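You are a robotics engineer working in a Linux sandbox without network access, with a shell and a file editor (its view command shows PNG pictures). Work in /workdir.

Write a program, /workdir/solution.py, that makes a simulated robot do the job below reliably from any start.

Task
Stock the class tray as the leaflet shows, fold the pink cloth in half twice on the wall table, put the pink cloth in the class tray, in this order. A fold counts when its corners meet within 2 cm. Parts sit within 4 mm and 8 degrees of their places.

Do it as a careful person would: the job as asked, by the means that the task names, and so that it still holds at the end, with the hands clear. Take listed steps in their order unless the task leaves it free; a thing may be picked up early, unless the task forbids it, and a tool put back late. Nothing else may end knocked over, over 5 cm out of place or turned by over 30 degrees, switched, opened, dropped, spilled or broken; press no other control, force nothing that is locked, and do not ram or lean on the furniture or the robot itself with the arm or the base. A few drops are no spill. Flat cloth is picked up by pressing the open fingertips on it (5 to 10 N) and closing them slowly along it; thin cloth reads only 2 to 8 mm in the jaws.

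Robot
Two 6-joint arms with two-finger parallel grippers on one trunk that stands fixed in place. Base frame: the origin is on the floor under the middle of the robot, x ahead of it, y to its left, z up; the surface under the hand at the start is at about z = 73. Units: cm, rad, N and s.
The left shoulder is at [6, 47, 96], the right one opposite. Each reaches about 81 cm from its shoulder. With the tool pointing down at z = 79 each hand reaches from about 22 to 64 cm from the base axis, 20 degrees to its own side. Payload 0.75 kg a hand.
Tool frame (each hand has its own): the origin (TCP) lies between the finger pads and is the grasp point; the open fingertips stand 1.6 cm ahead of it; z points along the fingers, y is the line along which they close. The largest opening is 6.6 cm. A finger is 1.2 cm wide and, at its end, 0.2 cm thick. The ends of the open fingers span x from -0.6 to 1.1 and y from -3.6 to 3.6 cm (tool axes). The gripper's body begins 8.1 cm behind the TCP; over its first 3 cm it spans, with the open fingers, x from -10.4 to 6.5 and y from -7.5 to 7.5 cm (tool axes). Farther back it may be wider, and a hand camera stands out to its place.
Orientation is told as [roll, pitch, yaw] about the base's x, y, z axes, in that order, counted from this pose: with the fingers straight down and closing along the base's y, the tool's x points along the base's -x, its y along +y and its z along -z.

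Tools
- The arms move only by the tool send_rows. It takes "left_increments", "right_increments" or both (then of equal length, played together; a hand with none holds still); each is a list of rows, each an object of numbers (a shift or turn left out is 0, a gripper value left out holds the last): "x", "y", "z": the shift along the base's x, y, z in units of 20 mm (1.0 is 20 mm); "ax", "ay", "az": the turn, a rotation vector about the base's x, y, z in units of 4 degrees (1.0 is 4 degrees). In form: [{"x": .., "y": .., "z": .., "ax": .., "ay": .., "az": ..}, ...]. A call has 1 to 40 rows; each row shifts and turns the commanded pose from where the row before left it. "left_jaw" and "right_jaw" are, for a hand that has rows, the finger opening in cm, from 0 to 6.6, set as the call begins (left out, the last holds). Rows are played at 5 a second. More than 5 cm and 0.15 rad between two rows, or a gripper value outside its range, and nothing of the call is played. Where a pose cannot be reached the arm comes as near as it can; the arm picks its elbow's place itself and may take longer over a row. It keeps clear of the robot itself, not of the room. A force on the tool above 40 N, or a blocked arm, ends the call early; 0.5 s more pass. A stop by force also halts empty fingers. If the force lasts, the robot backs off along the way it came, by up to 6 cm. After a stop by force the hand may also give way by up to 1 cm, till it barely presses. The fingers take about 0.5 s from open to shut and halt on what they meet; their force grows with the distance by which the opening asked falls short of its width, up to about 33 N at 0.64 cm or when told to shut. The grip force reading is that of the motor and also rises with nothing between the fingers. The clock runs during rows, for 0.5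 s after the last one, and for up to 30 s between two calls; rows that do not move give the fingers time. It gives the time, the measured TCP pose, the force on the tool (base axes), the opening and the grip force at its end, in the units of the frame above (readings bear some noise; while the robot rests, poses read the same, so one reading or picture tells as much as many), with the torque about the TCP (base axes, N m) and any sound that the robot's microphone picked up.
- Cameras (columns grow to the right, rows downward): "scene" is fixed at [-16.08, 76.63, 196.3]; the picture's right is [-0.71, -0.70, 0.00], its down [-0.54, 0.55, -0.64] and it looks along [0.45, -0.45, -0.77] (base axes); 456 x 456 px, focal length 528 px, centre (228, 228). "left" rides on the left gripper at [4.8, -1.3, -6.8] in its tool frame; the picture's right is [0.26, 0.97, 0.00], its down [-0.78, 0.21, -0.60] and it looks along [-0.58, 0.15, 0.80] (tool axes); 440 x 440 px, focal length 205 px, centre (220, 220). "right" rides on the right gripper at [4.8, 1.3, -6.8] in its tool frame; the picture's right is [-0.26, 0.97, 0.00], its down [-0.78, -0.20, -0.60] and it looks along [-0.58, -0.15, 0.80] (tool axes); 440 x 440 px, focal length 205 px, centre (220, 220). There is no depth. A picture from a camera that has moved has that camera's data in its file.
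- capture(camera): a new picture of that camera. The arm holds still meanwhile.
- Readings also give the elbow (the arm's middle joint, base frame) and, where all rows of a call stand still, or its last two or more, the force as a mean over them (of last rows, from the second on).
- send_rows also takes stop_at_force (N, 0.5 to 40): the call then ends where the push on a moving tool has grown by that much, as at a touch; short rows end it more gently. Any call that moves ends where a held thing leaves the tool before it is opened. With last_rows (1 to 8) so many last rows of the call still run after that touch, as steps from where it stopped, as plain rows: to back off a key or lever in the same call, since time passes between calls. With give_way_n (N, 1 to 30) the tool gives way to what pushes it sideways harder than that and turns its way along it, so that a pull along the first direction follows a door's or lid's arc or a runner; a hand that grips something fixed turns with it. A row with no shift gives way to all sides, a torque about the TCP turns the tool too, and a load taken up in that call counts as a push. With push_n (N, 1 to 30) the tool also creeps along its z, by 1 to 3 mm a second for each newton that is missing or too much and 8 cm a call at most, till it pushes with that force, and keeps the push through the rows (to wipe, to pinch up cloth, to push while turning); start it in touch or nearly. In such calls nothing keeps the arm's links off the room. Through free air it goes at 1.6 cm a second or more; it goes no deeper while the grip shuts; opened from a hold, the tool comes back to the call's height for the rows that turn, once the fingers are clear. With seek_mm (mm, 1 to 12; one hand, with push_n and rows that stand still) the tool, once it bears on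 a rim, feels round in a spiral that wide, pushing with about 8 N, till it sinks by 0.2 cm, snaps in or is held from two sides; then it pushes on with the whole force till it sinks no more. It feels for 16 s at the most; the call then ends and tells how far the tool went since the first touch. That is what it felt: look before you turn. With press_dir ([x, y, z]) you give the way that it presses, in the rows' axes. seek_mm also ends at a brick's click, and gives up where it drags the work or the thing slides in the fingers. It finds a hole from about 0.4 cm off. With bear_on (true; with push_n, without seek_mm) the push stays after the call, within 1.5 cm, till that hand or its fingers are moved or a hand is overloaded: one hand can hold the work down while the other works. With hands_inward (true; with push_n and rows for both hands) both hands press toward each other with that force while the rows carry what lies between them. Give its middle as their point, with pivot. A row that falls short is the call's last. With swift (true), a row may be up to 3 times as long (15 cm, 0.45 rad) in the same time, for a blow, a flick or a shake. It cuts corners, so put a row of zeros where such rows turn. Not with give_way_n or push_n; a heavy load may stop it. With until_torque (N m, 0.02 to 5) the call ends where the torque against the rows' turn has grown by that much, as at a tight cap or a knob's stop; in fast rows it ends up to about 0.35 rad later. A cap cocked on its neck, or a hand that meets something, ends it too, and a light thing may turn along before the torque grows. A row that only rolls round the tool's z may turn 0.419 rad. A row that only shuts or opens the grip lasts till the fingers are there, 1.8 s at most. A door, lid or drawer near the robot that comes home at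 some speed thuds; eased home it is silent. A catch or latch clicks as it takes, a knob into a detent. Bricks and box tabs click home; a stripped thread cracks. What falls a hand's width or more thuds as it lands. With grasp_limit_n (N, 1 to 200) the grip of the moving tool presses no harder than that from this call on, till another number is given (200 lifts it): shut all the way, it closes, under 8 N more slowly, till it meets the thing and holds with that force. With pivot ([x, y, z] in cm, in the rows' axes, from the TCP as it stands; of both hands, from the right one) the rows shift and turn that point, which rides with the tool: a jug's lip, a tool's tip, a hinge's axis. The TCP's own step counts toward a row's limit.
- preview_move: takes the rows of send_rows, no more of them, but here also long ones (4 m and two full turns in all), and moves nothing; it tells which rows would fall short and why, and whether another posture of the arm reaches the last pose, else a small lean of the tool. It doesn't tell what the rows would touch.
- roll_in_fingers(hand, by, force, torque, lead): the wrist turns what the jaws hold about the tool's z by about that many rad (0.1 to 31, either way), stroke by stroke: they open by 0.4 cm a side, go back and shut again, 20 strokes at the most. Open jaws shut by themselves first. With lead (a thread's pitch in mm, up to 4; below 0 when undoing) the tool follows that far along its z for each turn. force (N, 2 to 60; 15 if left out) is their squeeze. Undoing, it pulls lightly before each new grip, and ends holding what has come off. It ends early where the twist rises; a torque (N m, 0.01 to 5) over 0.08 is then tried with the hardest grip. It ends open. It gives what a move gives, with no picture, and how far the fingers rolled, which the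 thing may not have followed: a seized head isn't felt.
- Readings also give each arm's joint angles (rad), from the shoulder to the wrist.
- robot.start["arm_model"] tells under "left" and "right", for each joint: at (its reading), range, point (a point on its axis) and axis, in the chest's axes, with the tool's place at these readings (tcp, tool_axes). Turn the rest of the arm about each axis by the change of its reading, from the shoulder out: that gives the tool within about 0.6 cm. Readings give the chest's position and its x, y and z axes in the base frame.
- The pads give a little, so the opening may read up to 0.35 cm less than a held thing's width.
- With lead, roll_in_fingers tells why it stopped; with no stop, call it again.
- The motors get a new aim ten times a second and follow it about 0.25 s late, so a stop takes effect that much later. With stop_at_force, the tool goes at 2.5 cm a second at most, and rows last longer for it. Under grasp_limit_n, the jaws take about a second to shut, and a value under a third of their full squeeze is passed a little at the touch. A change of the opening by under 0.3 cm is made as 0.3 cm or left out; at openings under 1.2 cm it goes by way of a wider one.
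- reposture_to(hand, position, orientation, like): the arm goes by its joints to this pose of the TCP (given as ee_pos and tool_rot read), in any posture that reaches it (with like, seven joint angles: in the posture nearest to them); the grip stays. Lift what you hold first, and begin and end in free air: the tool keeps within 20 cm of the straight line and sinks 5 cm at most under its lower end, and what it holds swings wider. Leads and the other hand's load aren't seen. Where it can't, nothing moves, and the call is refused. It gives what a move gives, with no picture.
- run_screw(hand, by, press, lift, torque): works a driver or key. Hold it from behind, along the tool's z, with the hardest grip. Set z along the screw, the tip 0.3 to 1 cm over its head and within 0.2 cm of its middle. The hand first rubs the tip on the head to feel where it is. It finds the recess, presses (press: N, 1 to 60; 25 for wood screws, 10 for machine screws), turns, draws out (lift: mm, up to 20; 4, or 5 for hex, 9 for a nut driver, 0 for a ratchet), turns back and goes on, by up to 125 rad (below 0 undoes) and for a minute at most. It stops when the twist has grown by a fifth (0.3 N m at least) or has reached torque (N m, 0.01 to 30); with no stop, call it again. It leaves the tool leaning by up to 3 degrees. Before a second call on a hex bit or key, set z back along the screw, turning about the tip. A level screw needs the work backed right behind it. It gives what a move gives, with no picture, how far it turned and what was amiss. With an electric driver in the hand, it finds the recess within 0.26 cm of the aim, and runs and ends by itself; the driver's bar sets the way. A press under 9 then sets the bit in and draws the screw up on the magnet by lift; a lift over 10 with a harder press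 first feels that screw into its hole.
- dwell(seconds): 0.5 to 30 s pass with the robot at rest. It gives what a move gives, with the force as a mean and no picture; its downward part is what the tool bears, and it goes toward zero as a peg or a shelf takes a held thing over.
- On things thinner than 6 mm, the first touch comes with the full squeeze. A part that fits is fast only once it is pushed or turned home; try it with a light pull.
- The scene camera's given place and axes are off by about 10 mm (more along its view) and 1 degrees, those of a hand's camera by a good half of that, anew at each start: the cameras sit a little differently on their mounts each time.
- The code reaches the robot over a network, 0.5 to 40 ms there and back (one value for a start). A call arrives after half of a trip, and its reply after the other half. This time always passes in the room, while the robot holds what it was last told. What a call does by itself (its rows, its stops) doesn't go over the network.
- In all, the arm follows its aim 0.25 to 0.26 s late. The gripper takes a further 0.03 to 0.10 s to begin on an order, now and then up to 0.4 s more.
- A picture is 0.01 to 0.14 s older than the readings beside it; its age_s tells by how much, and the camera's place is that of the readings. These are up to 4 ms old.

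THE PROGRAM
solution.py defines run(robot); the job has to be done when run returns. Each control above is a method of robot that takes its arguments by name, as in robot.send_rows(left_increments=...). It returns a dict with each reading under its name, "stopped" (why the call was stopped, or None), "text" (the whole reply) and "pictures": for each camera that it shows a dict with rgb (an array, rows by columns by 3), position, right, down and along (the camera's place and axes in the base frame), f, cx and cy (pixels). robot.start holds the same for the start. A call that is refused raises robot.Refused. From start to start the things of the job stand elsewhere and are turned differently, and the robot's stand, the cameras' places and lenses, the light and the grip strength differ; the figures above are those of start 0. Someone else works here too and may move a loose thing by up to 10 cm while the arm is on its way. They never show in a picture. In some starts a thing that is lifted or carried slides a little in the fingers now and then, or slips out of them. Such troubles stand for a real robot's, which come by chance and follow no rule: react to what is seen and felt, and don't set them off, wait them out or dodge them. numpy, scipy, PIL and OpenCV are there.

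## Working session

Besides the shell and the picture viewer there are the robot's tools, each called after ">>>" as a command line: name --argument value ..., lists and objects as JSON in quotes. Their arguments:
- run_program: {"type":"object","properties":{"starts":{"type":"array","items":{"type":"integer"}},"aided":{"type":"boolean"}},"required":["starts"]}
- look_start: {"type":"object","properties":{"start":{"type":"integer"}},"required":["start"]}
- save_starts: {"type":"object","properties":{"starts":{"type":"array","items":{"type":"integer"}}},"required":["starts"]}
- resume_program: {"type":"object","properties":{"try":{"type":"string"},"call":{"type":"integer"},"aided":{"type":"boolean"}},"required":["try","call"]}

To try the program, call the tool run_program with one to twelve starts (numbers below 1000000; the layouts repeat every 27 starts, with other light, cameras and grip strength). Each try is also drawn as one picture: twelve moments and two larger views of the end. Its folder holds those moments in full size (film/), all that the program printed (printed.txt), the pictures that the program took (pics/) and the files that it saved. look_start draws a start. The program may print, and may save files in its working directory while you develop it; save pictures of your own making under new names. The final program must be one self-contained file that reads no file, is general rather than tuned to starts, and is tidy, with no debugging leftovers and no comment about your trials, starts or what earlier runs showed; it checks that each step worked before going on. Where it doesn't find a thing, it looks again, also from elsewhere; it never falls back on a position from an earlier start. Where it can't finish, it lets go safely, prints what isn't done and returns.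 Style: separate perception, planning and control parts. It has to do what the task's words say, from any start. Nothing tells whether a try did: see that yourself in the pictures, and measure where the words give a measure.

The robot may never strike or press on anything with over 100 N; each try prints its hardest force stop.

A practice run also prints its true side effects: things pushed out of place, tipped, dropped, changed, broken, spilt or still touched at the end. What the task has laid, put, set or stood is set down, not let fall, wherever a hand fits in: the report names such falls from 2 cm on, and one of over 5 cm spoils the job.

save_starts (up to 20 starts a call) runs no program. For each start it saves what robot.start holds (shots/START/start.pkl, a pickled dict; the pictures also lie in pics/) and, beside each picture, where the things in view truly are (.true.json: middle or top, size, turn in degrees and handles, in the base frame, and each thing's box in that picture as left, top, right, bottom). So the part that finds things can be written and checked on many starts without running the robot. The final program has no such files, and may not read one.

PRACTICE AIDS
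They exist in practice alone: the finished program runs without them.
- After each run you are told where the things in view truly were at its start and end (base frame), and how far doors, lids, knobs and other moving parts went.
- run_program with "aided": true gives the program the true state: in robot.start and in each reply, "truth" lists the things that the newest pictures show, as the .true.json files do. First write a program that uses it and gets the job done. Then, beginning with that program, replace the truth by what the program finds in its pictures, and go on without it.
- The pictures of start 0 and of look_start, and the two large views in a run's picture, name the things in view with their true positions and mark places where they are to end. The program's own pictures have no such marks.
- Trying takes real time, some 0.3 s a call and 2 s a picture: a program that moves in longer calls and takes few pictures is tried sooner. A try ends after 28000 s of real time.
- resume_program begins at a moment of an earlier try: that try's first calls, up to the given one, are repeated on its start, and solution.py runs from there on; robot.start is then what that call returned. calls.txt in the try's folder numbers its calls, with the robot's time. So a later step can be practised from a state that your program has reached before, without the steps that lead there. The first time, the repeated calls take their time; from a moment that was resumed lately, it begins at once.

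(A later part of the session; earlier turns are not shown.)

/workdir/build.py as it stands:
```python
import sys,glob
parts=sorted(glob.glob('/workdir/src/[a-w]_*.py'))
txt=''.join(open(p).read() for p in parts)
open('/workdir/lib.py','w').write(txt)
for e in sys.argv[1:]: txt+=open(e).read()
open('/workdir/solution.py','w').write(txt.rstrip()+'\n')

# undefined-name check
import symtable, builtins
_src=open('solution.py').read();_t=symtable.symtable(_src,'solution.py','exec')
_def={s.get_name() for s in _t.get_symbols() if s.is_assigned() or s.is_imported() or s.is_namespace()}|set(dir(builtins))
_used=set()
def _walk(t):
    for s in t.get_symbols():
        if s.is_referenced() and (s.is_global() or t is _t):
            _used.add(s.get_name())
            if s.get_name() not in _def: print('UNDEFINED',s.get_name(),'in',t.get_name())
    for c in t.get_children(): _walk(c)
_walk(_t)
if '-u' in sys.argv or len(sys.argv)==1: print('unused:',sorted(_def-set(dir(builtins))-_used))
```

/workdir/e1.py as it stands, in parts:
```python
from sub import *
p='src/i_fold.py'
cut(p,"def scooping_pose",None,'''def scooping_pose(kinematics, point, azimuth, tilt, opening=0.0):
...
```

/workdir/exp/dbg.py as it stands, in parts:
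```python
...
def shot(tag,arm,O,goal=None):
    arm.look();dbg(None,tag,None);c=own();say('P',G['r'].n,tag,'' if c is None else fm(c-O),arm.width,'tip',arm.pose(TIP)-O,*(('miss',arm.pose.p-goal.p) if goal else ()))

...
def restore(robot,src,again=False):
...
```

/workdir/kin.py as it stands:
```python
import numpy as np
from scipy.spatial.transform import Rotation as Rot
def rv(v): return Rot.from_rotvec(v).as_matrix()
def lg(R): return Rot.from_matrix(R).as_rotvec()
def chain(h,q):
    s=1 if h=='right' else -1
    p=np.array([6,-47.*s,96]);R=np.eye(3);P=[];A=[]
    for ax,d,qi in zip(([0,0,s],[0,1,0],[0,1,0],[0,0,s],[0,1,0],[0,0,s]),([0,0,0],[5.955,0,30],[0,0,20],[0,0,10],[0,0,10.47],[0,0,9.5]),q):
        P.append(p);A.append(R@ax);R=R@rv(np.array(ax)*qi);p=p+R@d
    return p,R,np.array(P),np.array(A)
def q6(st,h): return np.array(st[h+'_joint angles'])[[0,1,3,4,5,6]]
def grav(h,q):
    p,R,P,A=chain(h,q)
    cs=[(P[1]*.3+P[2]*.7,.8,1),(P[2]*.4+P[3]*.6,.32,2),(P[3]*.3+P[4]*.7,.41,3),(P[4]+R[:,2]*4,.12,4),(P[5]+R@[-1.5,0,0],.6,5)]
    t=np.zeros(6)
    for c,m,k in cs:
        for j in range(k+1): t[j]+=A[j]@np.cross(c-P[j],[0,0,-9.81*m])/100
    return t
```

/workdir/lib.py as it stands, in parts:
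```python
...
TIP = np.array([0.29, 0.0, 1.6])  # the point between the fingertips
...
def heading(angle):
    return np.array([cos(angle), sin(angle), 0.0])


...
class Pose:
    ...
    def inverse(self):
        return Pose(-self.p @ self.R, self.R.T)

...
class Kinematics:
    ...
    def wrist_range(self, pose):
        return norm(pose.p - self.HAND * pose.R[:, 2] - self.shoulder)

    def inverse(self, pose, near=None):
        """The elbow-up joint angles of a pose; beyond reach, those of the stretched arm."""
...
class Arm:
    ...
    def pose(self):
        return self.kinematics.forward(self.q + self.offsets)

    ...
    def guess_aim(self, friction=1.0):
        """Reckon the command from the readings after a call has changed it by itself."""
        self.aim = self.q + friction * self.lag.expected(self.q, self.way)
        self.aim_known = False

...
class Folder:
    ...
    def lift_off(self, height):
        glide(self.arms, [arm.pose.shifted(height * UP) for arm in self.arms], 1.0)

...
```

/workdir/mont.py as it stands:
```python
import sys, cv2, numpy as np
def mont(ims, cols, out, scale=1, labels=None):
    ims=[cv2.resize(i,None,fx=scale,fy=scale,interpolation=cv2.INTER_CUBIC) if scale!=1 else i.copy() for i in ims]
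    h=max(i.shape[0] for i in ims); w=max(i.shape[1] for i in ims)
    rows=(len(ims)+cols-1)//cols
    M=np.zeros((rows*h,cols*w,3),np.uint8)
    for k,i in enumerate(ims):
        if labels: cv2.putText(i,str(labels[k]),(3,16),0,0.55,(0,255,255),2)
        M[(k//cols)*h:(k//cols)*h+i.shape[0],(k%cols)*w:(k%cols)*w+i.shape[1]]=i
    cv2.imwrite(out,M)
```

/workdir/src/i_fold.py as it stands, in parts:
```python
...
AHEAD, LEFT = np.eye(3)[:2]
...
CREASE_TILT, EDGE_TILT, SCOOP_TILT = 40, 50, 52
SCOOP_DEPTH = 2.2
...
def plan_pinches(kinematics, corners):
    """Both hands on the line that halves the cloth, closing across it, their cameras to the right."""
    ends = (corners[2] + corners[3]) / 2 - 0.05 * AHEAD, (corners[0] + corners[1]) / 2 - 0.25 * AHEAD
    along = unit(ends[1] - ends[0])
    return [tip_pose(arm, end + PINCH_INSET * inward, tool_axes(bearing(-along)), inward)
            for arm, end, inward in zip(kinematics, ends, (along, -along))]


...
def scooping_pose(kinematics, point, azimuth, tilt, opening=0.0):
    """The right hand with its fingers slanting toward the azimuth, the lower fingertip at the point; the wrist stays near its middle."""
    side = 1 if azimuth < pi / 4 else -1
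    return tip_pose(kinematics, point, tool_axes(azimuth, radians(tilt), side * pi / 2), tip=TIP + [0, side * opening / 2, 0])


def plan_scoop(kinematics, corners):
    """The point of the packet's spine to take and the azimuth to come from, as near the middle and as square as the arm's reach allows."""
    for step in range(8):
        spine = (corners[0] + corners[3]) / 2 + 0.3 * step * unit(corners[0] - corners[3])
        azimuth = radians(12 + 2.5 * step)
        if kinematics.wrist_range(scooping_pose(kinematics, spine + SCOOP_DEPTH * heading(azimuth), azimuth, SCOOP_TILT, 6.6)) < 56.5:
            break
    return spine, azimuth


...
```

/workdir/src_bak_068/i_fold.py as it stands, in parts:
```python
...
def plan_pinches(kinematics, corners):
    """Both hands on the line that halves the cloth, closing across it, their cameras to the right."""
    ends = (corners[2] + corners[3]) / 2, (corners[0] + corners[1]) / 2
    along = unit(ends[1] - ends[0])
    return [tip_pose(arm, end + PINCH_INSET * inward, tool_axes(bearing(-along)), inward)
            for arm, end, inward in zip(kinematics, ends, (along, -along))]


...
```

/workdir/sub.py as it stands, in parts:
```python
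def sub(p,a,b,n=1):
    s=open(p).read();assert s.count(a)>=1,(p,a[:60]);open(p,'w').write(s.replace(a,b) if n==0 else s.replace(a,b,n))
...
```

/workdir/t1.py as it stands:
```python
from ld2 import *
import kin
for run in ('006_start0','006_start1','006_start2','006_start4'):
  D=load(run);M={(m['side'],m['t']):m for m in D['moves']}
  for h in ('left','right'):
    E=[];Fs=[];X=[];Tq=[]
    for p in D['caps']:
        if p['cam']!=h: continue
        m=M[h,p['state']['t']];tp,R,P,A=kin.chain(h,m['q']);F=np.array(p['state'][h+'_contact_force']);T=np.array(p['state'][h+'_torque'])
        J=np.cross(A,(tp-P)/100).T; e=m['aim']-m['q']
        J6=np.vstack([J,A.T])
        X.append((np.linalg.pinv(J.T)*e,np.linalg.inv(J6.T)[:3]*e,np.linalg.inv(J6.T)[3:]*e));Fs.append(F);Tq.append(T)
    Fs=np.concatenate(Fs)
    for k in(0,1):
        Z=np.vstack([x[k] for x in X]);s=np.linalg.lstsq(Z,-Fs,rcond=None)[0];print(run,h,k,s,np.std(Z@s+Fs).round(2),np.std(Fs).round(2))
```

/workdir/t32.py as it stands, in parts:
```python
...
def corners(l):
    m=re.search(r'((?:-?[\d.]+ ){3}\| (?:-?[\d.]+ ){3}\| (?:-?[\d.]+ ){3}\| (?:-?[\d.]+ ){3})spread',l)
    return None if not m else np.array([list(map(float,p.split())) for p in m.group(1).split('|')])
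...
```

```bash
cd /workdir && cat md.py dg.sh && grep -h "P pinch\|grab\| f1 " runs/06[789]_start*/out.txt | cut -c1-190 | head -90; ls runs/069_start276 | grep -v "^v0\|^d0" | head
```

```text
import sys,glob,cv2,numpy as np
from mont import mont
# md.py run cols size n1 n2 ...  (crop: c0 c1 c2 c3 through env)
import os
run,cols,size=sys.argv[1],int(sys.argv[2]),int(sys.argv[3]);ims=[];L=[]
crop=list(map(int,os.environ.get('CROP','0 880 0 880').split()))
for n in sys.argv[4:]:
    r=run
    if ':' in n: r,n=n.split(':')
    im=cv2.imread(f'runs/{r}/d{int(n):04d}.jpg')[crop[0]:crop[1],crop[2]:crop[3]];ims.append(cv2.resize(im,None,fx=size/im.shape[1],fy=size/im.shape[1],interpolation=cv2.INTER_AREA));L.append(n)
mont(ims,cols,'v/m.png',1,L)
for d in runs/$1_start*/; do echo "== $d"; grep -E "${2:-^P|strip \[.*T|free end|grip|yaw|STOP|Error|LOST|Trouble:|TROUB|SHORT|packet|stowed|spine}" $d/out.txt | cut -c1-${3:-175}; done
  grab [(array([ 0.74, -0.43,  0.16]), 0.21, 0), (array([0.57, 1.01, 0.12]), 0.19, 0)]
P pinch 3.20 [ 2.3 -1.   2.3 -1.3]
  grab [(array([ 0.61, -0.62,  0.07]), 0.2, 0), (array([0.43, 0.93, 0.1 ]), 0.2, 0)]
P pinch 3.20 [ 2.2 -1.1  2.2 -1.2]
  grab [(array([ 0.74, -0.54, -0.09]), 0.22, 0), (array([0.55, 0.82, 0.11]), 0.18, 1)]
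P pinch 3.20 [ 2.4 -1.4  2.2 -1.4]
  grab [(array([ 0.29, -0.01, -0.01]), 0.22, 0), (array([ 0.41,  0.5 , -0.22]), 0.2, 1)]
P pinch 3.20 [ 1.9 -1.4  1.9 -1.4]
  grab [(array([ 0.65, -0.47, -0.25]), 0.2, 0), (array([0.53, 0.83, 0.51]), 0.21, 5)]
P pinch 3.20 [ 2.  -1.3  2.1 -1.1]
  grab [(array([ 0.77, -0.51,  0.29]), 0.23, 0), (array([0.51, 0.42, 0.24]), 0.21, 0)]
P pinch 3.20 [ 2.5 -1.   2.2 -1.1]
P 124 f1 0.6 16.6 -12.5 | -0.8 -17.1 -12.9 | -0.2 -17.2 -12.7 | 0.8 16.1 -12.5 spread 33.8 0.21 tip [ 0.18 14.62  0.12]
P 126 f1 17.3 -0.2 -12.2 | -16.5 1.5 -11.7 | -16.7 -0.9 -12.2 | 16.5 -0.3 -12.6 spread 34.0 0.21 tip [14.14  0.16 -0.49]
P 128 f1 18.3 10.1 -1.1 | -15.5 12.0 -1.1 | -15.5 11.7 -1.5 | 17.7 10.1 -1.2 spread 33.9 0.21 tip [14.21 -0.07  0.09]
  grab [(array([ 0.67, -0.23, -0.01]), 0.2, 0), (array([0.45, 0.76, 0.17]), 0.2, 0)]
P pinch 3.20 [ 2.1 -1.1  2.6 -2. ]
P 120 f1 -0.8 17.2 -12.5 | 0.5 -16.3 -12.9 | 0.9 -17.1 -10.5 | -0.7 16.3 -12.4 spread 34.4 0.20 tip [ 0.2  14.39  0.03]
P 122 f1 16.8 1.3 -11.5 | -16.7 0.3 -12.6 | -17.3 -2.1 -11.6 | 16.0 0.8 -11.6 spread 34.3 0.20 tip [14.3   0.18 -0.  ]
P 124 f1 17.1 11.8 -1.2 | -16.7 12.3 -1.4 | -17.2 10.6 -1.8 | 16.2 11.4 -1.3 spread 34.3 0.20 tip [14.43 -0.    0.31]
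  grab [(array([ 0.27, -0.12, -0.07]), 0.18, 0), (array([ 0.48,  0.86, -0.1 ]), 0.18, 1)]
P pinch 3.20 [ 1.9 -1.5  1.9 -1.5]
P 100 f1 0.7 16.4 -12.5 | -0.5 -17.3 -12.7 | 1.1 -17.3 -12.3 | 1.2 16.0 -12.5 spread 33.7 0.18 tip [ 0.19 14.2   0.15]
P 102 f1 17.0 -0.5 -11.9 | -16.4 2.8 -10.9 | -16.5 -0.4 -11.3 | 16.3 -0.6 -12.3 spread 33.6 0.18 tip [14.01 -0.15 -0.41]
P 104 f1 17.6 10.8 -1.4 | -16.3 12.4 -2.0 | -16.2 11.8 -2.3 | 17.0 10.5 -1.5 spread 33.9 0.18 tip [13.99 -0.02  0.04]
  grab [(array([ 0.23, -0.05, -0.04]), 0.25, 0), (array([ 0.37,  0.47, -0.24]), 0.2, 1)]
P pinch 3.20 [ 1.8 -1.2  2.1 -1.4]
P 101 f1 1.3 17.1 -10.3 | 0.6 -16.7 -12.5 | 1.7 -17.0 -12.1 | 3.7 15.7 -12.2 spread 34.1 0.20 tip [ 0.03 14.12 -0.01]
P 103 f1 17.3 -3.2 -9.8 | -16.0 1.7 -10.8 | -16.5 0.1 -11.1 | 15.5 -5.3 -11.7 spread 34.0 0.20 tip [14.16 -0.19 -0.6 ]
P 105 f1 18.5 8.7 -1.4 | -15.2 12.3 -1.3 | -15.6 11.7 -1.7 | 17.7 9.7 -1.4 spread 34.2 0.22 tip [14.08 -0.06 -0.02]
  grab [(array([ 0.28, -0.29, -0.26]), 0.23, 0), (array([0.79, 0.69, 0.61]), 0.2, 6)]
P pinch 3.20 [ 1.8 -1.6  2.9 -0.7]
P 122 f1 -0.4 16.7 -12.3 | 0.9 -16.0 -12.9 | 1.8 -16.0 -12.6 | 0.1 16.3 -12.3 spread 32.8 0.23 tip [-0.04 14.76  0.04]
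P 124 f1 17.0 0.3 -11.4 | -16.1 -0.9 -12.6 | -16.6 -1.5 -12.8 | 16.2 -0.9 -11.7 spread 33.7 0.23 tip [14.37  0.01 -0.01]
P 126 f1 17.7 10.3 -1.5 | -16.0 12.6 -1.4 | -16.4 12.2 -1.8 | 17.0 10.3 -1.5 spread 34.2 0.23 tip [14.15 -0.05 -0.09]
  grab [(array([ 0.66, -0.56, -0.12]), 0.2, 0), (array([0.6 , 0.87, 0.02]), 0.16, 0)]
P pinch 3.20 [-0.6 -1.  -0.7 -2.3]
P 100 f1 0.6 18.4 -13.1 | -0.4 -15.2 -15.3 | 3.8 -17.3 -7.8 | 1.4 15.8 -10.9 spread 36.2 0.20 tip [ 0.01 13.1   0.3 ]
P 102 f1 19.4 1.6 -12.7 | -12.6 5.7 -13.6 | -14.2 -5.7 -7.3 | 16.8 0.9 -11.0 spread 34.8 0.20 tip [13.15 -0.1  -0.26]
P 104 f1 18.3 12.2 -4.1 | -12.1 9.7 -11.1 | -10.8 -4.8 -6.7 | 15.8 11.0 -4.0 spread 33.8 0.20 tip [13.03 -0.4  -0.26]
  grab [(array([ 0.07, -0.27,  0.19]), 0.21, 0), (array([0.1 , 0.64, 0.01]), 0.0, 0)]
P pinch 3.20 [ 1.7 -1.7  1.9  1.2]
  grab [(array([ 0.8 , -0.44,  0.22]), 0.21, 0), (array([0.18, 0.5 , 0.05]), 0.17, 2)]
P pinch 3.20 [ 2.3 -0.7  1.5 -1.4]
P 179 f1 -0.3 16.1 -11.0 | -1.9 -17.5 -11.4 | 4.4 -17.1 -10.7 | 0.2 15.9 -11.0 spread 33.6 0.21 tip [-0.31 14.51  0.27]
P 181 f1 17.0 -0.5 -10.3 | -16.4 1.9 -10.4 | -16.3 -2.4 -13.5 | 16.8 -0.6 -10.7 spread 33.5 0.19 tip [14.2   0.01 -0.1 ]
P 183 f1 17.5 8.0 -1.3 | -16.2 9.9 -1.2 | -16.0 11.1 -1.6 | 17.4 8.3 -1.3 spread 33.8 0.19 tip [14.07  0.1  -0.26]
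  grab [(array([ 0.76, -0.32, -0.05]), 0.17, 0), (array([0.47, 0.68, 0.09]), 0.22, 5)]
P pinch 3.20 [ 2.4 -1.   2.8 -1.3]
P 125 f1 0.2 15.7 -12.4 | -2.3 -17.9 -10.5 | 0.3 -16.9 -12.5 | 0.7 16.3 -12.5 spread 34.4 0.17 tip [ 0.11 14.26  0.07]
P 127 f1 15.9 0.5 -11.9 | -17.9 0.4 -10.2 | -16.6 -1.1 -13.2 | 16.3 -1.5 -12.3 spread 34.3 0.17 tip [14.1   0.04 -0.29]
P 129 f1 16.4 10.5 -1.1 | -17.4 9.7 -1.6 | -16.4 11.4 -1.7 | 17.0 10.9 -1.1 spread 34.4 0.17 tip [14.13  0.09 -0.11]
  grab [(array([ 0.61, -0.74,  0.2 ]), 0.18, 0), (array([0.25, 0.56, 0.11]), 0.18, 0)]
P pinch 3.20 [ 2.1 -1.   1.6 -2.2]
P 105 f1 0.9 16.5 -12.8 | 0.0 -17.2 -11.8 | 0.5 -17.5 -11.3 | 1.6 15.9 -12.8 spread 34.0 0.15 tip [ 0.23 13.98  0.03]
P 107 f1 17.7 -1.2 -11.9 | -16.2 -0.2 -12.3 | -16.0 -1.9 -12.3 | 17.0 -2.4 -12.1 spread 33.9 0.18 tip [14.03 -0.13 -0.13]
P 109 f1 17.9 11.3 -1.3 | -16.1 11.8 -1.6 | -16.2 10.8 -2.1 | 17.2 11.3 -1.3 spread 34.1 0.18 tip [13.97  0.12  0.13]
  grab [(array([ 0.79, -0.49,  0.05]), 0.2, 0), (array([0.59, 1.01, 0.14]), 0.2, 6)]
P pinch 3.20 [ 3.1 -0.2  2.5 -2.7]
P 105 f1 -0.7 18.1 -9.6 | -1.4 -15.5 -12.8 | 1.0 -17.1 -10.9 | 0.6 15.8 -12.7 spread 35.3 0.20 tip [ 0.02 14.17  0.24]
P 107 f1 16.5 1.4 -10.7 | -17.1 2.5 -12.0 | -18.0 -1.6 -11.2 | 14.2 -4.3 -11.9 spread 34.6 0.20 tip [13.82  0.3  -0.07]
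P 109 f1 16.6 11.7 -1.6 | -17.2 12.1 -2.1 | -17.9 9.4 -3.3 | 7.4 2.8 -1.7 spread 34.6 0.20 tip [14.04 -0.11 -0.01]
  grab [(array([ 0.77, -0.69,  0.13]), 0.22, 0), (array([ 0.7 ,  0.64, -0.11]), 0.22, 0)]
P pinch 3.20 [ 2.3 -1.1  2.1 -1.4]
P 129 f1 0.4 16.6 -12.7 | -0.6 -17.2 -12.6 | 0.2 -16.9 -12.4 | 0.7 16.2 -12.7 spread 33.8 0.19 tip [ 0.03 14.22  0.06]
P 131 f1 17.0 -0.1 -11.8 | -16.7 1.8 -11.7 | -16.4 -1.1 -12.1 | 16.1 -2.1 -12.2 spread 33.8 0.19 tip [14.22  0.13  0.04]
P 133 f1 17.2 11.3 -1.3 | -16.2 12.1 -1.7 | -16.2 11.6 -2.2 | 16.8 10.7 -1.3 spread 33.4 0.22 tip [14.23  0.01  0.37]
  grab [(array([ 0.75, -0.69, -0.02]), 0.18, 0), (array([0.17, 0.35, 0.05]), 0.18, 1)]
P pinch 3.20 [ 2.4 -1.1  2.5 -1.6]
P 111 f1 0.9 15.7 -12.6 | -4.8 -16.6 -10.0 | -0.4 -16.9 -12.3 | 1.2 16.3 -12.4 spread 33.5 0.18 tip [ 0.49 14.09  0.1 ]
P 113 f1 16.8 -0.4 -12.0 | -15.7 3.6 -9.6 | -16.3 -0.1 -13.0 | 17.0 -0.4 -12.3 spread 33.3 0.18 tip [14.04 -0.01 -0.17]
P 115 f1 17.4 11.5 -1.5 | -16.5 10.3 -1.7 | -16.1 11.9 -2.0 | 17.4 10.6 -1.5 spread 33.9 0.18 tip [13.89  0.02  0.04]
  grab [(array([ 0.8 , -0.59,  0.02]), 0.22, 0), (array([ 0.78,  0.55, -0.18]), 0.22, 0)]
P pinch 3.20 [ 2.5 -0.9  2.3 -1.3]
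P 108 f1 0.8 16.6 -12.6 | -0.0 -17.2 -12.5 | 0.4 -16.9 -12.3 | 1.5 16.0 -12.5 spread 33.8 0.20 tip [ 0.38 14.19  0.08]
P 110 f1 17.6 1.3 -11.9 | -16.2 0.5 -11.2 | -15.8 -0.2 -11.6 | 17.0 -0.8 -12.2 spread 33.8 0.20 tip [14.09  0.03 -0.21]
P 112 f1 18.5 9.5 -1.3 | -15.3 12.2 -1.3 | -15.2 11.3 -1.6 | 17.7 9.4 -1.3 spread 33.9 0.22 tip [14.24  0.08  0.28]
  grab [(array([ 0.73, -0.61, -0.24]), 0.16, 0), (array([0.47, 0.57, 0.64]), 0.2, 4)]
P pinch 3.20 [ 2.2 -1.1  2.1 -1.3]
P 126 f1 -0.5 17.4 -12.2 | 0.5 -16.1 -13.1 | 1.5 -15.9 -13.0 | 1.1 16.8 -12.3 spread 33.5 0.16 tip [ 0.22 14.08 -0.06]
P 128 f1 17.8 -1.6 -11.0 | -15.7 1.7 -13.0 | -15.5 -0.0 -13.5 | 17.0 -2.2 -11.2 spread 33.7 0.16 tip [14.14  0.1   0.17]
P 130 f1 18.4 10.4 -1.4 | -15.3 12.7 -1.3 | -15.4 12.2 -1.4 | 16.5 9.2 -1.4 spread 33.8 0.16 tip [14.08  0.01 -0.15]
  grab [(array([ 0.55, -0.42,  0.15]), 0.18, 0), (array([ 0.82,  0.42, -0.18]), 0.21, 0)]
P pinch 3.20 [ 2.3 -1.1  2.1 -1.3]
P 108 f1 2.2 17.0 -10.8 | -0.5 -16.7 -12.4 | 0.0 -16.9 -12.2 | 3.6 15.6 -12.1 spread 34.0 0.18 tip [ 0.07 14.3  -0.1 ]
P 110 f1 17.7 -0.3 -8.9 | -15.8 2.2 -12.0 | -16.3 -0.9 -12.2 | 15.8 -3.5 -12.6 spread 34.2 0.18 tip [14.26  0.04  0.12]
P 112 f1 17.5 11.5 -1.0 | -16.3 12.1 -1.9 | -16.2 11.5 -3.1 | 14.0 8.3 -1.4 spread 33.8 0.18 tip [14.2  -0.03  0.08]
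  grab [(array([ 0.85, -0.61, -0.05]), 0.2, 0), (array([0.62, 0.92, 0.1 ]), 0.2, 6)]
P pinch 3.20 [ 2.4 -1.1  2.2 -1.4]
P 130 f1 -0.3 17.2 -12.3 | -0.4 -16.4 -12.7 | 0.8 -16.2 -12.6 | 0.4 16.6 -12.3 spread 33.6 0.20 tip [ 0.05 14.2   0.06]
calls.txt
film
film.png
out.txt
pics
printed.txt
solution.py
state147.pkl
```

```bash
cd /workdir && grep -H " f1 \|under\|shut\|closed" runs/069_start{276,275,272}/out.txt | cut -c1-60; ls runs/069_start276/film | head -14
```

```text
runs/069_start276/out.txt:P 105 f1 0.9 16.5 -12.8 | 0.0 -17.
runs/069_start276/out.txt:P 107 f1 17.7 -1.2 -11.9 | -16.2 -
runs/069_start276/out.txt:P 109 f1 17.9 11.3 -1.3 | -16.1 11
runs/069_start276/out.txt:P 121 under 31.6 -0.2 0.1 | -2.3 -
runs/069_start276/out.txt:P 127 shut 31.5 -0.2 0.1 | -2.0 -1
runs/069_start276/out.txt:P 133 closed 0.7 0.1 -0.0 | -0.3 -
runs/069_start276/out.txt:  under [-0.74  0.6   0.53] [-5.6 
runs/069_start276/out.txt:P 152 under 17.7 4.9 -0.0 | 17.5 6
runs/069_start276/out.txt:  under [-1.04  0.8   0.5 ] [-5.4 
runs/069_start276/out.txt:P 173 under 17.8 4.6 -0.0 | 17.8 5
runs/069_start275/out.txt:P 125 f1 0.2 15.7 -12.4 | -2.3 -17
runs/069_start275/out.txt:P 127 f1 15.9 0.5 -11.9 | -17.9 0.
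runs/069_start275/out.txt:P 129 f1 16.4 10.5 -1.1 | -17.4 9.
runs/069_start275/out.txt:P 141 under 30.3 -0.6 0.2 | -3.3 -
runs/069_start275/out.txt:P 147 shut 30.3 -0.6 0.2 | -3.3 -2
runs/069_start275/out.txt:P 153 closed -0.6 0.1 0.1 | 0.3 -1
runs/069_start275/out.txt:  under [-0.3   0.23  0.05] [ -7.5
runs/069_start275/out.txt:P 172 under 15.0 7.8 0.1 | 16.4 6.
runs/069_start272/out.txt:P 179 f1 -0.3 16.1 -11.0 | -1.9 -1
runs/069_start272/out.txt:P 181 f1 17.0 -0.5 -10.3 | -16.4 1
runs/069_start272/out.txt:P 183 f1 17.5 8.0 -1.3 | -16.2 9.9
runs/069_start272/out.txt:P 200 under 31.3 -2.6 0.2 | -2.3 -
runs/069_start272/out.txt:P 206 shut 30.6 -2.5 0.2 | -2.4 -1
runs/069_start272/out.txt:P 213 closed 1.3 -0.7 -0.0 | -0.2 
runs/069_start272/out.txt:  under [-0.77  0.41  0.18] [-10.8
runs/069_start272/out.txt:P 232 under 15.9 7.4 -0.0 | 14.8 6
00_0s.png
01_18s.png
02_35s.png
03_52s.png
04_72s.png
05_91s.png
06_124s.png
07_153s.png
08_184s.png
09_220s.png
10_266s.png
11_301s.png
```

```bash
cd /workdir && python md.py 069_start276 2 760 105 107 109 121
```

```text
(no output)
```

View /workdir/v/m.png

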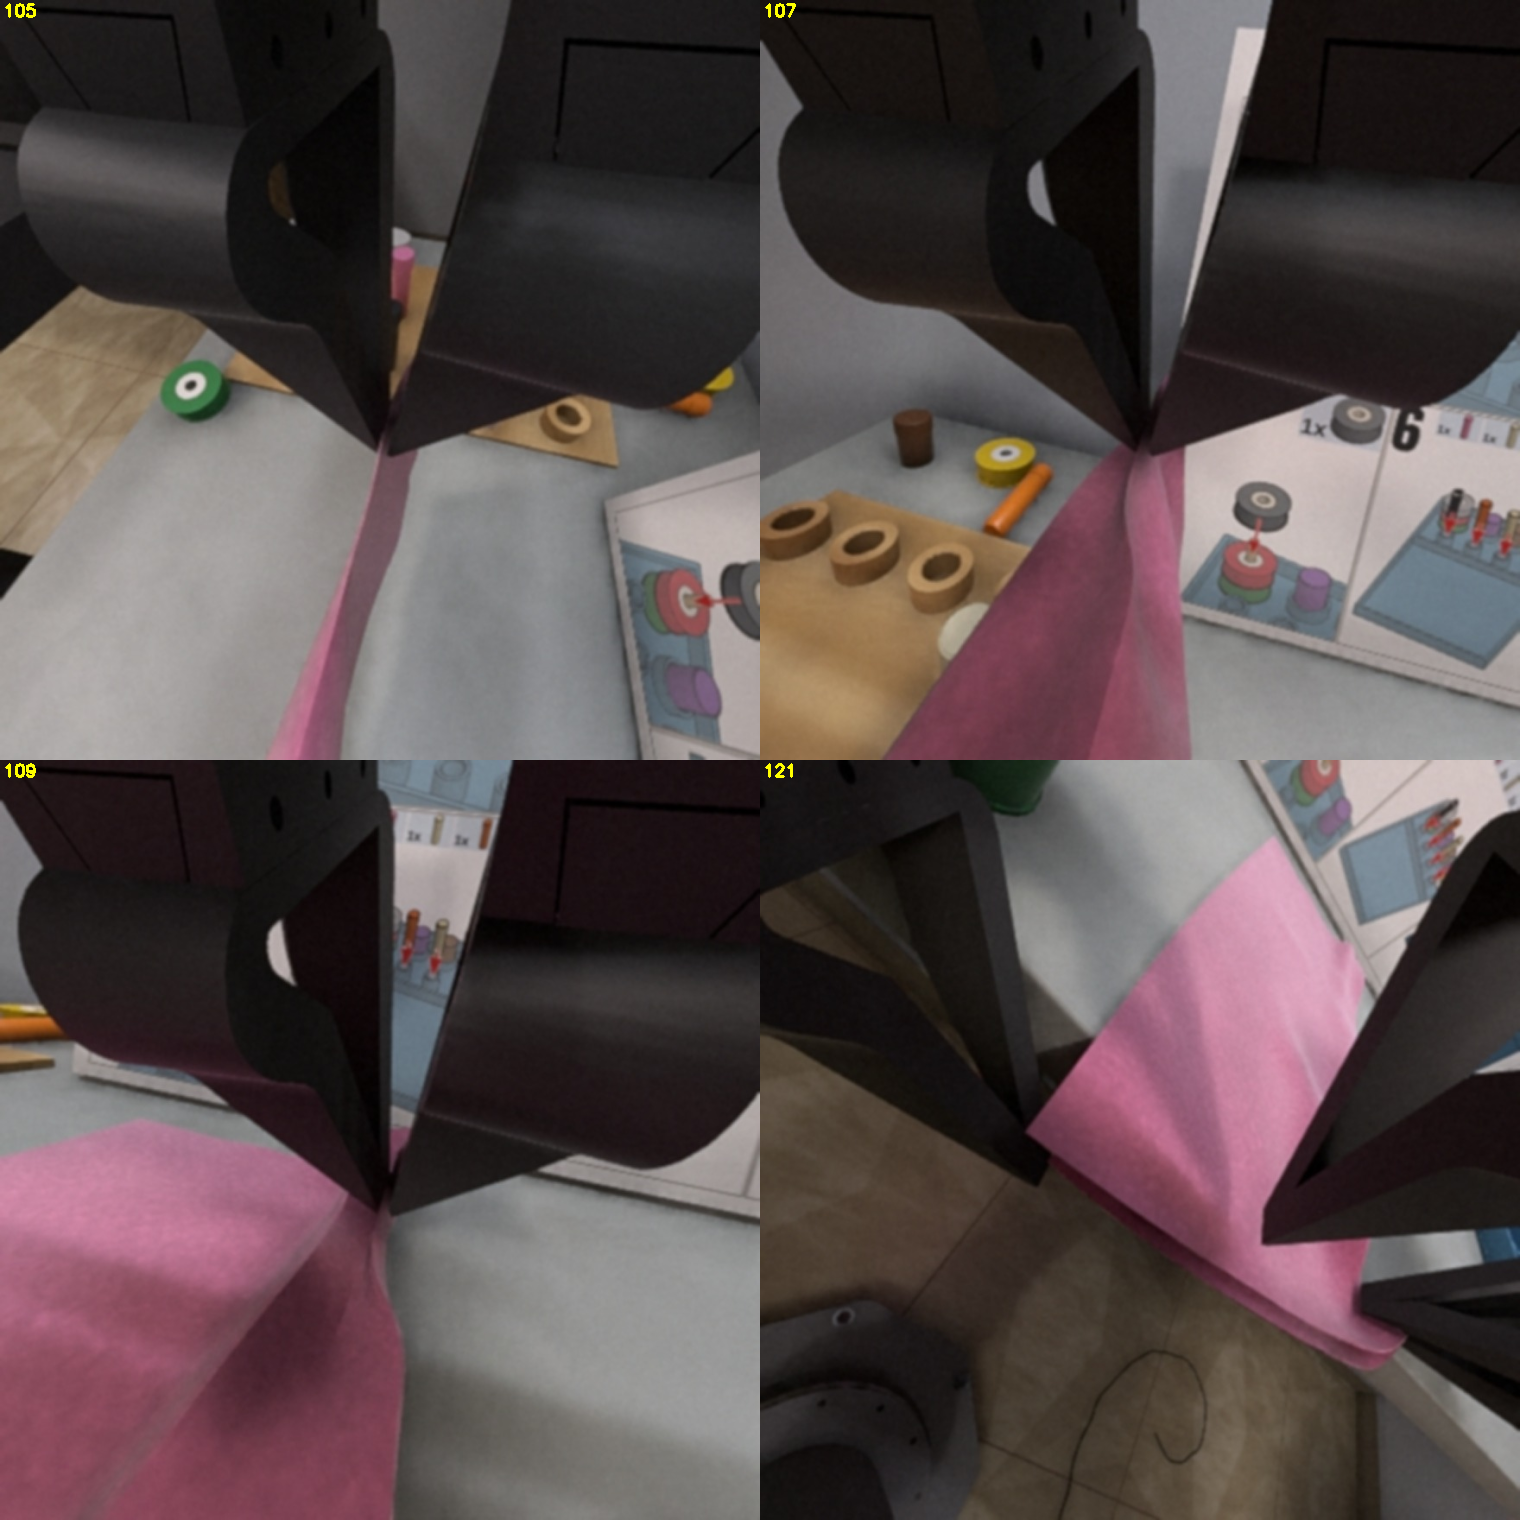

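```bash
cd /workdir && cat exp/t1.py; for s in 275 281 277; do echo $s; grep -n "" runs/069_start$s/calls.txt | tail -n +100 | head -28 | cut -c1-110 | grep -B1 -A3 "capture" | tail -12; done; grep -B8 "P pinch" runs/069_start275/out.txt | cut -c1-150
```

```text
def scene(tag):
    p=G['r'].r.capture(camera='scene')['pictures']['scene'];cv2.imwrite(f'sc_{tag}.png',p['rgb'][...,::-1])
def go(robot):
    st,F,c=restore(robot,'069',True);L,R=st.arms;K=F.kinematics
    P=plan_pinches(K,st.room.cloth);front=st.room.low[0]
    def rep(tag):
        L.look();O=(L.pose(TIP)+R.pose(TIP))/2;o=own()
        say('P',tag,None if o is None else fm(o-O),L.width,R.width,f'span {norm(L.pose(TIP)-R.pose(TIP))-norm(P[0](TIP)-P[1](TIP)):.2f}',(L.force-R.force)/2);scene(tag)
    move_together(st.arms,plan_first_fold(K,P,F.hang,front,-0.25)[0]);rep('a')
    for s in (0.2,0.6):
        up=plan_first_fold(K,P,F.hang,front,s)[0];move_together(st.arms,[[p[-1]]*3 for p in up]);rep(f'b{s}')
    for tag,p in zip(('turn','lay'),plan_first_fold(K,P,F.hang,front,0.5)[1:]):
        move_together(st.arms,p);rep(tag)
275
111:111 145.1 s send_rows
112:112 147.3 s send_rows
113:113 148.6 s send_rows
--
120:120 159.5 s send_rows
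121:121 159.5 s capture
122:122 160.8 s send_rows
123:123 162.0 s send_rows
124:124 164.1 s send_rows
125:125 164.2 s capture
126:126 171.3 s send_rows
127:127 171.3 s capture
281
116:116 158.7 s send_rows
117:117 160.0 s send_rows
118:118 161.6 s send_rows
--
120:120 164.8 s reposture_to
121:121 164.8 s capture
122:122 166.4 s send_rows
123:123 166.4 s capture
124:124 169.6 s send_rows
125:125 172.5 s send_rows
126:126 174.2 s send_rows
127:127 174.2 s capture
277
116:116 157.2 s send_rows
117:117 157.2 s capture
118:118 160.3 s send_rows
119:119 163.3 s send_rows
120:120 165.0 s send_rows
121:121 165.1 s capture
122:122 167.8 s send_rows
123:123 168.7 s send_rows
124:124 169.7 s send_rows
--
126:126 171.6 s send_rows
127:127 171.6 s capture
  cloth [33.68 -5.68 61.31 -5.46 61.32 27.79 33.83 28.16] 33.7 28.0 73.1 | 33.6 -5.6 73.1 | 61.3 -5.2 73.1 | 61.5 27.6 73.1 spread 43.4
  108 aim [  nan   nan   nan   nan  0.15  0.07 -0.01  0.  ] T 33.7 28.0 73.1 | 33.6 -5.6 73.1 | 61.3 -5.2 73.1 | 61.5 27.6 73.1 spread 43.4
  110 aim [-0.16 -0.05 -0.11  0.   -0.42 -0.17 -0.1  -0.1 ] T 33.7 28.0 73.1 | 33.6 -5.6 73.1 | 61.3 -5.2 73.1 | 61.5 27.6 73.1 spread 43.4
  tilt [-0.75, -0.82]
  tilt [-0.51, -0.42]
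  tilt [-0.06, -0.42]
  tilt [-0.06, -0.02]
  grab [(array([ 0.76, -0.32, -0.05]), 0.17, 0), (array([0.47, 0.68, 0.09]), 0.22, 5)]
P pinch 3.20 [ 2.4 -1.   2.8 -1.3]
```

```bash
cd /workdir && cat > exp/t2.py <<'E'
def go(robot):
    st,F,c=restore(robot,'069',True);L,R=st.arms
    for a in st.arms: a.guess_aim(0.0)
    for h in (0,1.5,2,3,4):
        if h: F.lift_off(h)
        shot(f'R{h}',R,R.pose(TIP));shot(f'L{h}',L,L.pose(TIP))
E
python build.py exp/dbg.py exp/t2.py
```

```text
(no output)
```

>>> resume_program --try "069_start275" --call 120 --aided true

```text
start 275: the program ran to its end; ended at 164 s after 14 calls; force stops 0; side effects: class cloth is still touched; picture: runs/072_start275/film.png
truly, at the start (base frame, cm): class tray middle [58.0, -25.3, 76.4], turned -87.0 degrees; ribbon spool middle [48.1, 50.5, 74.5], turned 157.0 degrees; ribbon spool middle [74.6, 40.5, 73.9], turned -40.0 degrees; ribbon spool middle [45.7, 31.8, 73.9], turned 47.0 degrees; ribbon spool middle [59.6, 52.3, 74.5], turned -175.0 degrees; ribbon spool middle [69.0, 53.4, 74.3], turned 155.0 degrees; stamen tube middle [54.5, 30.7, 76.4], turned 79.0 degrees; stamen tube middle [53.0, 41.4, 77.0], turned -12.0 degrees; stamen tube middle [42.0, 58.5, 73.8], turned 0.0 degrees; stamen tube middle [54.5, 48.4, 77.0], turned 117.0 degrees; tint pot middle [57.1, 42.2, 75.7], turned -116.0 degrees; tint pot middle [47.6, 57.7, 75.1], turned 47.0 degrees; pink cloth middle [46.7, 11.4, 73.1], its own corners [[32.8, 27.9, 73.1], [32.8, -5.3, 73.1], [60.4, -4.7, 73.1], [60.6, 27.4, 73.1]], 98% lying open; wall table top [56.0, 10.0, 73.0], turned -90.0 degrees; class tray top [52.3, -25.5, 73.5], turned -87.0 degrees; parts board middle [52.2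, 44.5, 74.1], turned -90.0 degrees
truly, at the end (base frame, cm): class tray middle [58.0, -25.3, 76.4], turned -87.0 degrees; ribbon spool middle [48.1, 50.5, 74.5], turned 157.0 degrees; ribbon spool middle [74.6, 40.5, 73.9], turned -40.0 degrees; ribbon spool middle [45.7, 31.8, 73.9], turned 47.0 degrees; ribbon spool middle [59.6, 52.3, 74.5], turned -175.0 degrees; ribbon spool middle [69.0, 53.4, 74.3], turned 155.0 degrees; stamen tube middle [54.5, 30.7, 76.4], turned 79.0 degrees; stamen tube middle [53.0, 41.4, 77.0], turned -12.0 degrees; stamen tube middle [42.0, 58.5, 73.8], turned 0.0 degrees; stamen tube middle [54.5, 48.4, 77.0], turned 117.0 degrees; tint pot middle [57.1, 42.2, 75.7], turned -116.0 degrees; tint pot middle [47.6, 57.7, 75.1], turned 47.0 degrees; pink cloth middle [47.8, 11.2, 77.6], its own corners [[42.8, 27.6, 73.1], [42.3, -6.1, 73.4], [54.5, -5.0, 73.1], [53.9, 28.0, 73.1]], 42% lying open; parts board middle [52.2, 44.5, 74.1], turned -90.0 degrees; leaflet middle [73.5, 11.5, 87.7], turned -90.0 degrees
```

```bash
cd /workdir && cat runs/072_start275/out.txt | cut -c1-170; python md.py 072_start275 3 520 1 4 7 10 13 2
```

```text
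P 1 R0 -11.6 30.5 -0.1 | -11.3 -3.4 -0.1 | 12.3 -3.3 -0.1 | 12.8 30.3 -0.1 spread 41.4 0.22 tip [0. 0. 0.]
P 2 L0 -12.2 2.3 0.0 | -11.9 -31.6 0.0 | 11.7 -31.5 0.0 | 12.2 2.1 0.0 spread 41.4 0.17 tip [0. 0. 0.]
P 4 R1.5 -11.1 30.6 -0.5 | -11.1 -3.3 -0.5 | 13.3 -2.7 -0.5 | 13.4 30.4 -0.5 spread 41.7 0.22 tip [0. 0. 0.]
P 5 L1.5 -12.1 2.2 -1.0 | -12.1 -31.7 -1.0 | 12.3 -31.1 -1.0 | 12.4 2.0 -1.0 spread 41.7 0.17 tip [0. 0. 0.]
P 7 R2 -10.6 30.5 -2.8 | -10.7 -3.3 -2.8 | 12.8 -2.5 -2.8 | 12.6 30.4 -2.8 spread 41.0 0.22 tip [0. 0. 0.]
P 8 L2 -11.4 2.1 -2.7 | -11.5 -31.7 -2.7 | 12.0 -30.9 -2.7 | 11.8 2.0 -2.7 spread 41.0 0.17 tip [0. 0. 0.]
P 10 R3 -8.5 30.3 -5.8 | -8.9 -3.4 -5.8 | 11.3 -2.5 -5.8 | 10.8 30.3 -5.8 spread 39.0 0.22 tip [0. 0. 0.]
P 11 L3 -9.5 2.0 -5.7 | -9.9 -31.7 -5.7 | 10.3 -30.8 -5.7 | 9.8 2.0 -5.7 spread 39.0 0.17 tip [0. 0. 0.]
P 13 R4 -3.9 29.9 -9.8 | -4.4 -3.8 -9.5 | 7.8 -2.7 -9.8 | 7.1 30.3 -9.8 spread 36.0 0.22 tip [0. 0. 0.]
P 14 L4 -5.0 1.6 -9.7 | -5.5 -32.1 -9.4 | 6.7 -31.0 -9.7 | 6.1 2.0 -9.7 spread 36.0 0.17 tip [0. 0. 0.]
end 14 164.10 14.22 0.73
```

View /workdir/v/m.png

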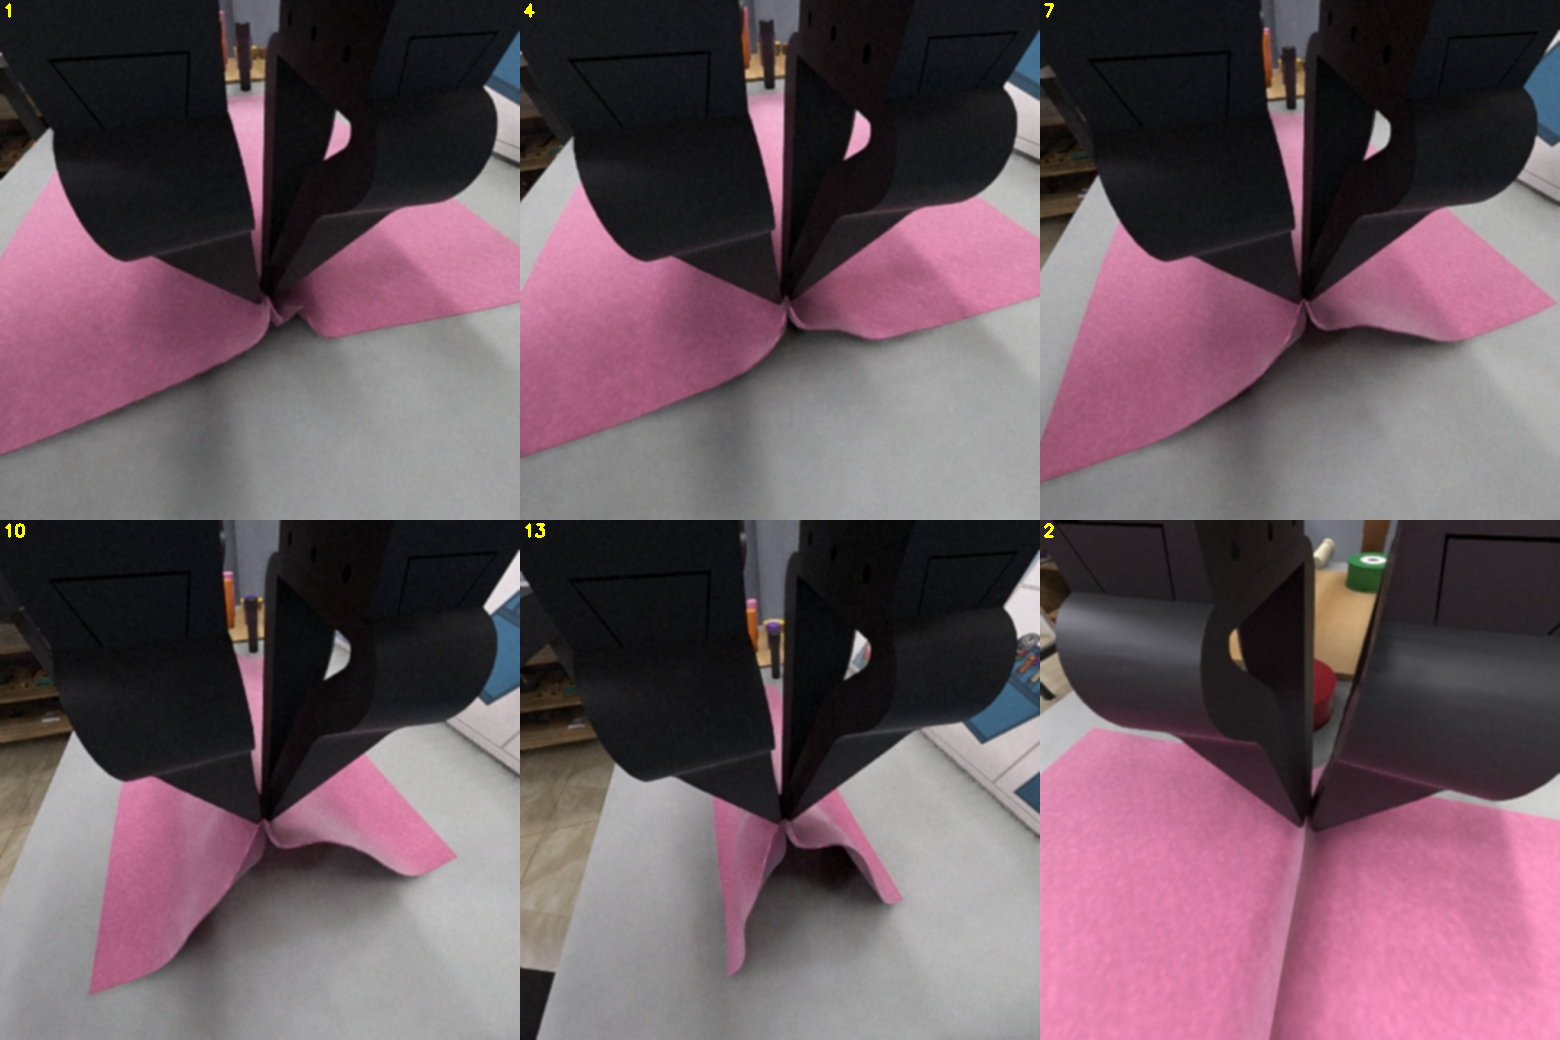

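```bash
cd /workdir && cat sub.py && python - <<'E'
from sub import *
sub('src/i_fold.py',"ends = (corners[2] + corners[3]) / 2 - 0.05 * AHEAD, (corners[0] + corners[1]) / 2 - 0.25 * AHEAD","ends = (corners[2] + corners[3]) / 2, (corners[0] + corners[1]) / 2")
sub('src/i_fold.py','''        if kinematics.wrist_range(scooping_pose(kinematics, spine + SCOOP_DEPTH * heading(azimuth), azimuth, SCOOP_TILT, 6.6)) < 56.5:
            break''','''        pose = scooping_pose(kinematics, spine + SCOOP_DEPTH * heading(azimuth), azimuth, SCOOP_TILT, 6.6)
        if kinematics.inverse(pose)[1] < 1.1:
            break''')
E
cat t38.py; grep -h "clear" runs/069_start*/out.txt
```

```text
def sub(p,a,b,n=1):
    s=open(p).read();assert s.count(a)>=1,(p,a[:60]);open(p,'w').write(s.replace(a,b) if n==0 else s.replace(a,b,n))
def cut(p,a,b,new):
    s=open(p).read();i=s.index(a);j=s.index(b,i+1) if b else len(s);open(p,'w').write(s[:i]+new+s[j:])
from t22 import *
K=Kinematics('right')
for k in range(27):
    T=layout(k);t=[t for t in T if 'class tray' in t['name'] and 'centre' in t][0];xf=32.25 if k in(0,1,2,4,5,9,10,14,15,16,17,18,20,23,24,26) else 27.25
    tray=Tray(Pose([*t['centre'][:2],73.3],rot_z(radians(t['yaw']+90))))
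    room=Room(np.array([xf,-45,73]),np.array([xf+47.5,55,73]),None,Box(Pose([xf+34.75,5,73],rot_y(radians(15))),(-0.4,-22,0),(12,22,32)));room.tray=tray
    room.stocked=leaflet_parts()
    b=scooping_pose(K,np.array([34.5,9.5,73.1]),radians(12),52,6.6)
    a,c=plan_stowing(K,tray,np.array([38,10,73.]),radians(12),15);P=[b]+a+c;q=np.array([K.inverse(p) for p in P])
    print(k,tray.pose([-5.75,0,0])[:2].round(0),round(t['yaw']+90),round(clearance(b,6.6,room.fixtures()),1),'q5',q[:,5].round(1),'cl',np.round([clearance(p,0.0,room.obstacles()) for p in P[4:]],1))
    if k in(6,12,23,25):
        q=np.array([K.inverse(a[2].toward(a[3],s)) for s in np.linspace(0,1,9)]);print(q[:,3:].T.round(1),[round(K.wrist_range(a[2].toward(a[3],s))) for s in np.linspace(0,1,9)])
  clear 19.50 2.17 [ 1.25  1.03  1.15 -1.22  0.73  0.22]
  clear 19.50 1.81 [ 1.27  1.04  1.14 -1.21  0.74  0.22]
  clear 14.50 1.47 [ 1.3   1.16  0.88 -1.09  0.88  0.13]
  clear 17.00 1.65 [ 1.3   1.15  0.89 -1.08  0.85  0.09]
  clear 17.00 1.91 [ 1.27  1.03  1.15 -1.21  0.77  0.25]
  clear 19.50 1.91 [ 1.26  1.03  1.16 -1.23  0.73  0.23]
  clear 17.00 1.41 [ 1.29  1.04  1.13 -1.19  0.79  0.24]
  clear 12.00 1.81 [ 1.3   1.17  0.86 -1.06  0.93  0.11]
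  clear 14.50 2.69 [ 1.26  1.16  0.88 -1.07  0.86  0.08]
  clear 17.00 3.39 [ 1.24  1.14  0.92 -1.1   0.8   0.07]
  clear 12.00 1.85 [ 1.29  1.16  0.88 -1.07  0.92  0.12]
  clear 12.00 2.20 [ 1.28  1.17  0.87 -1.07  0.91  0.11]
  clear 17.00 1.60 [ 1.29  1.05  1.11 -1.18  0.79  0.23]
```

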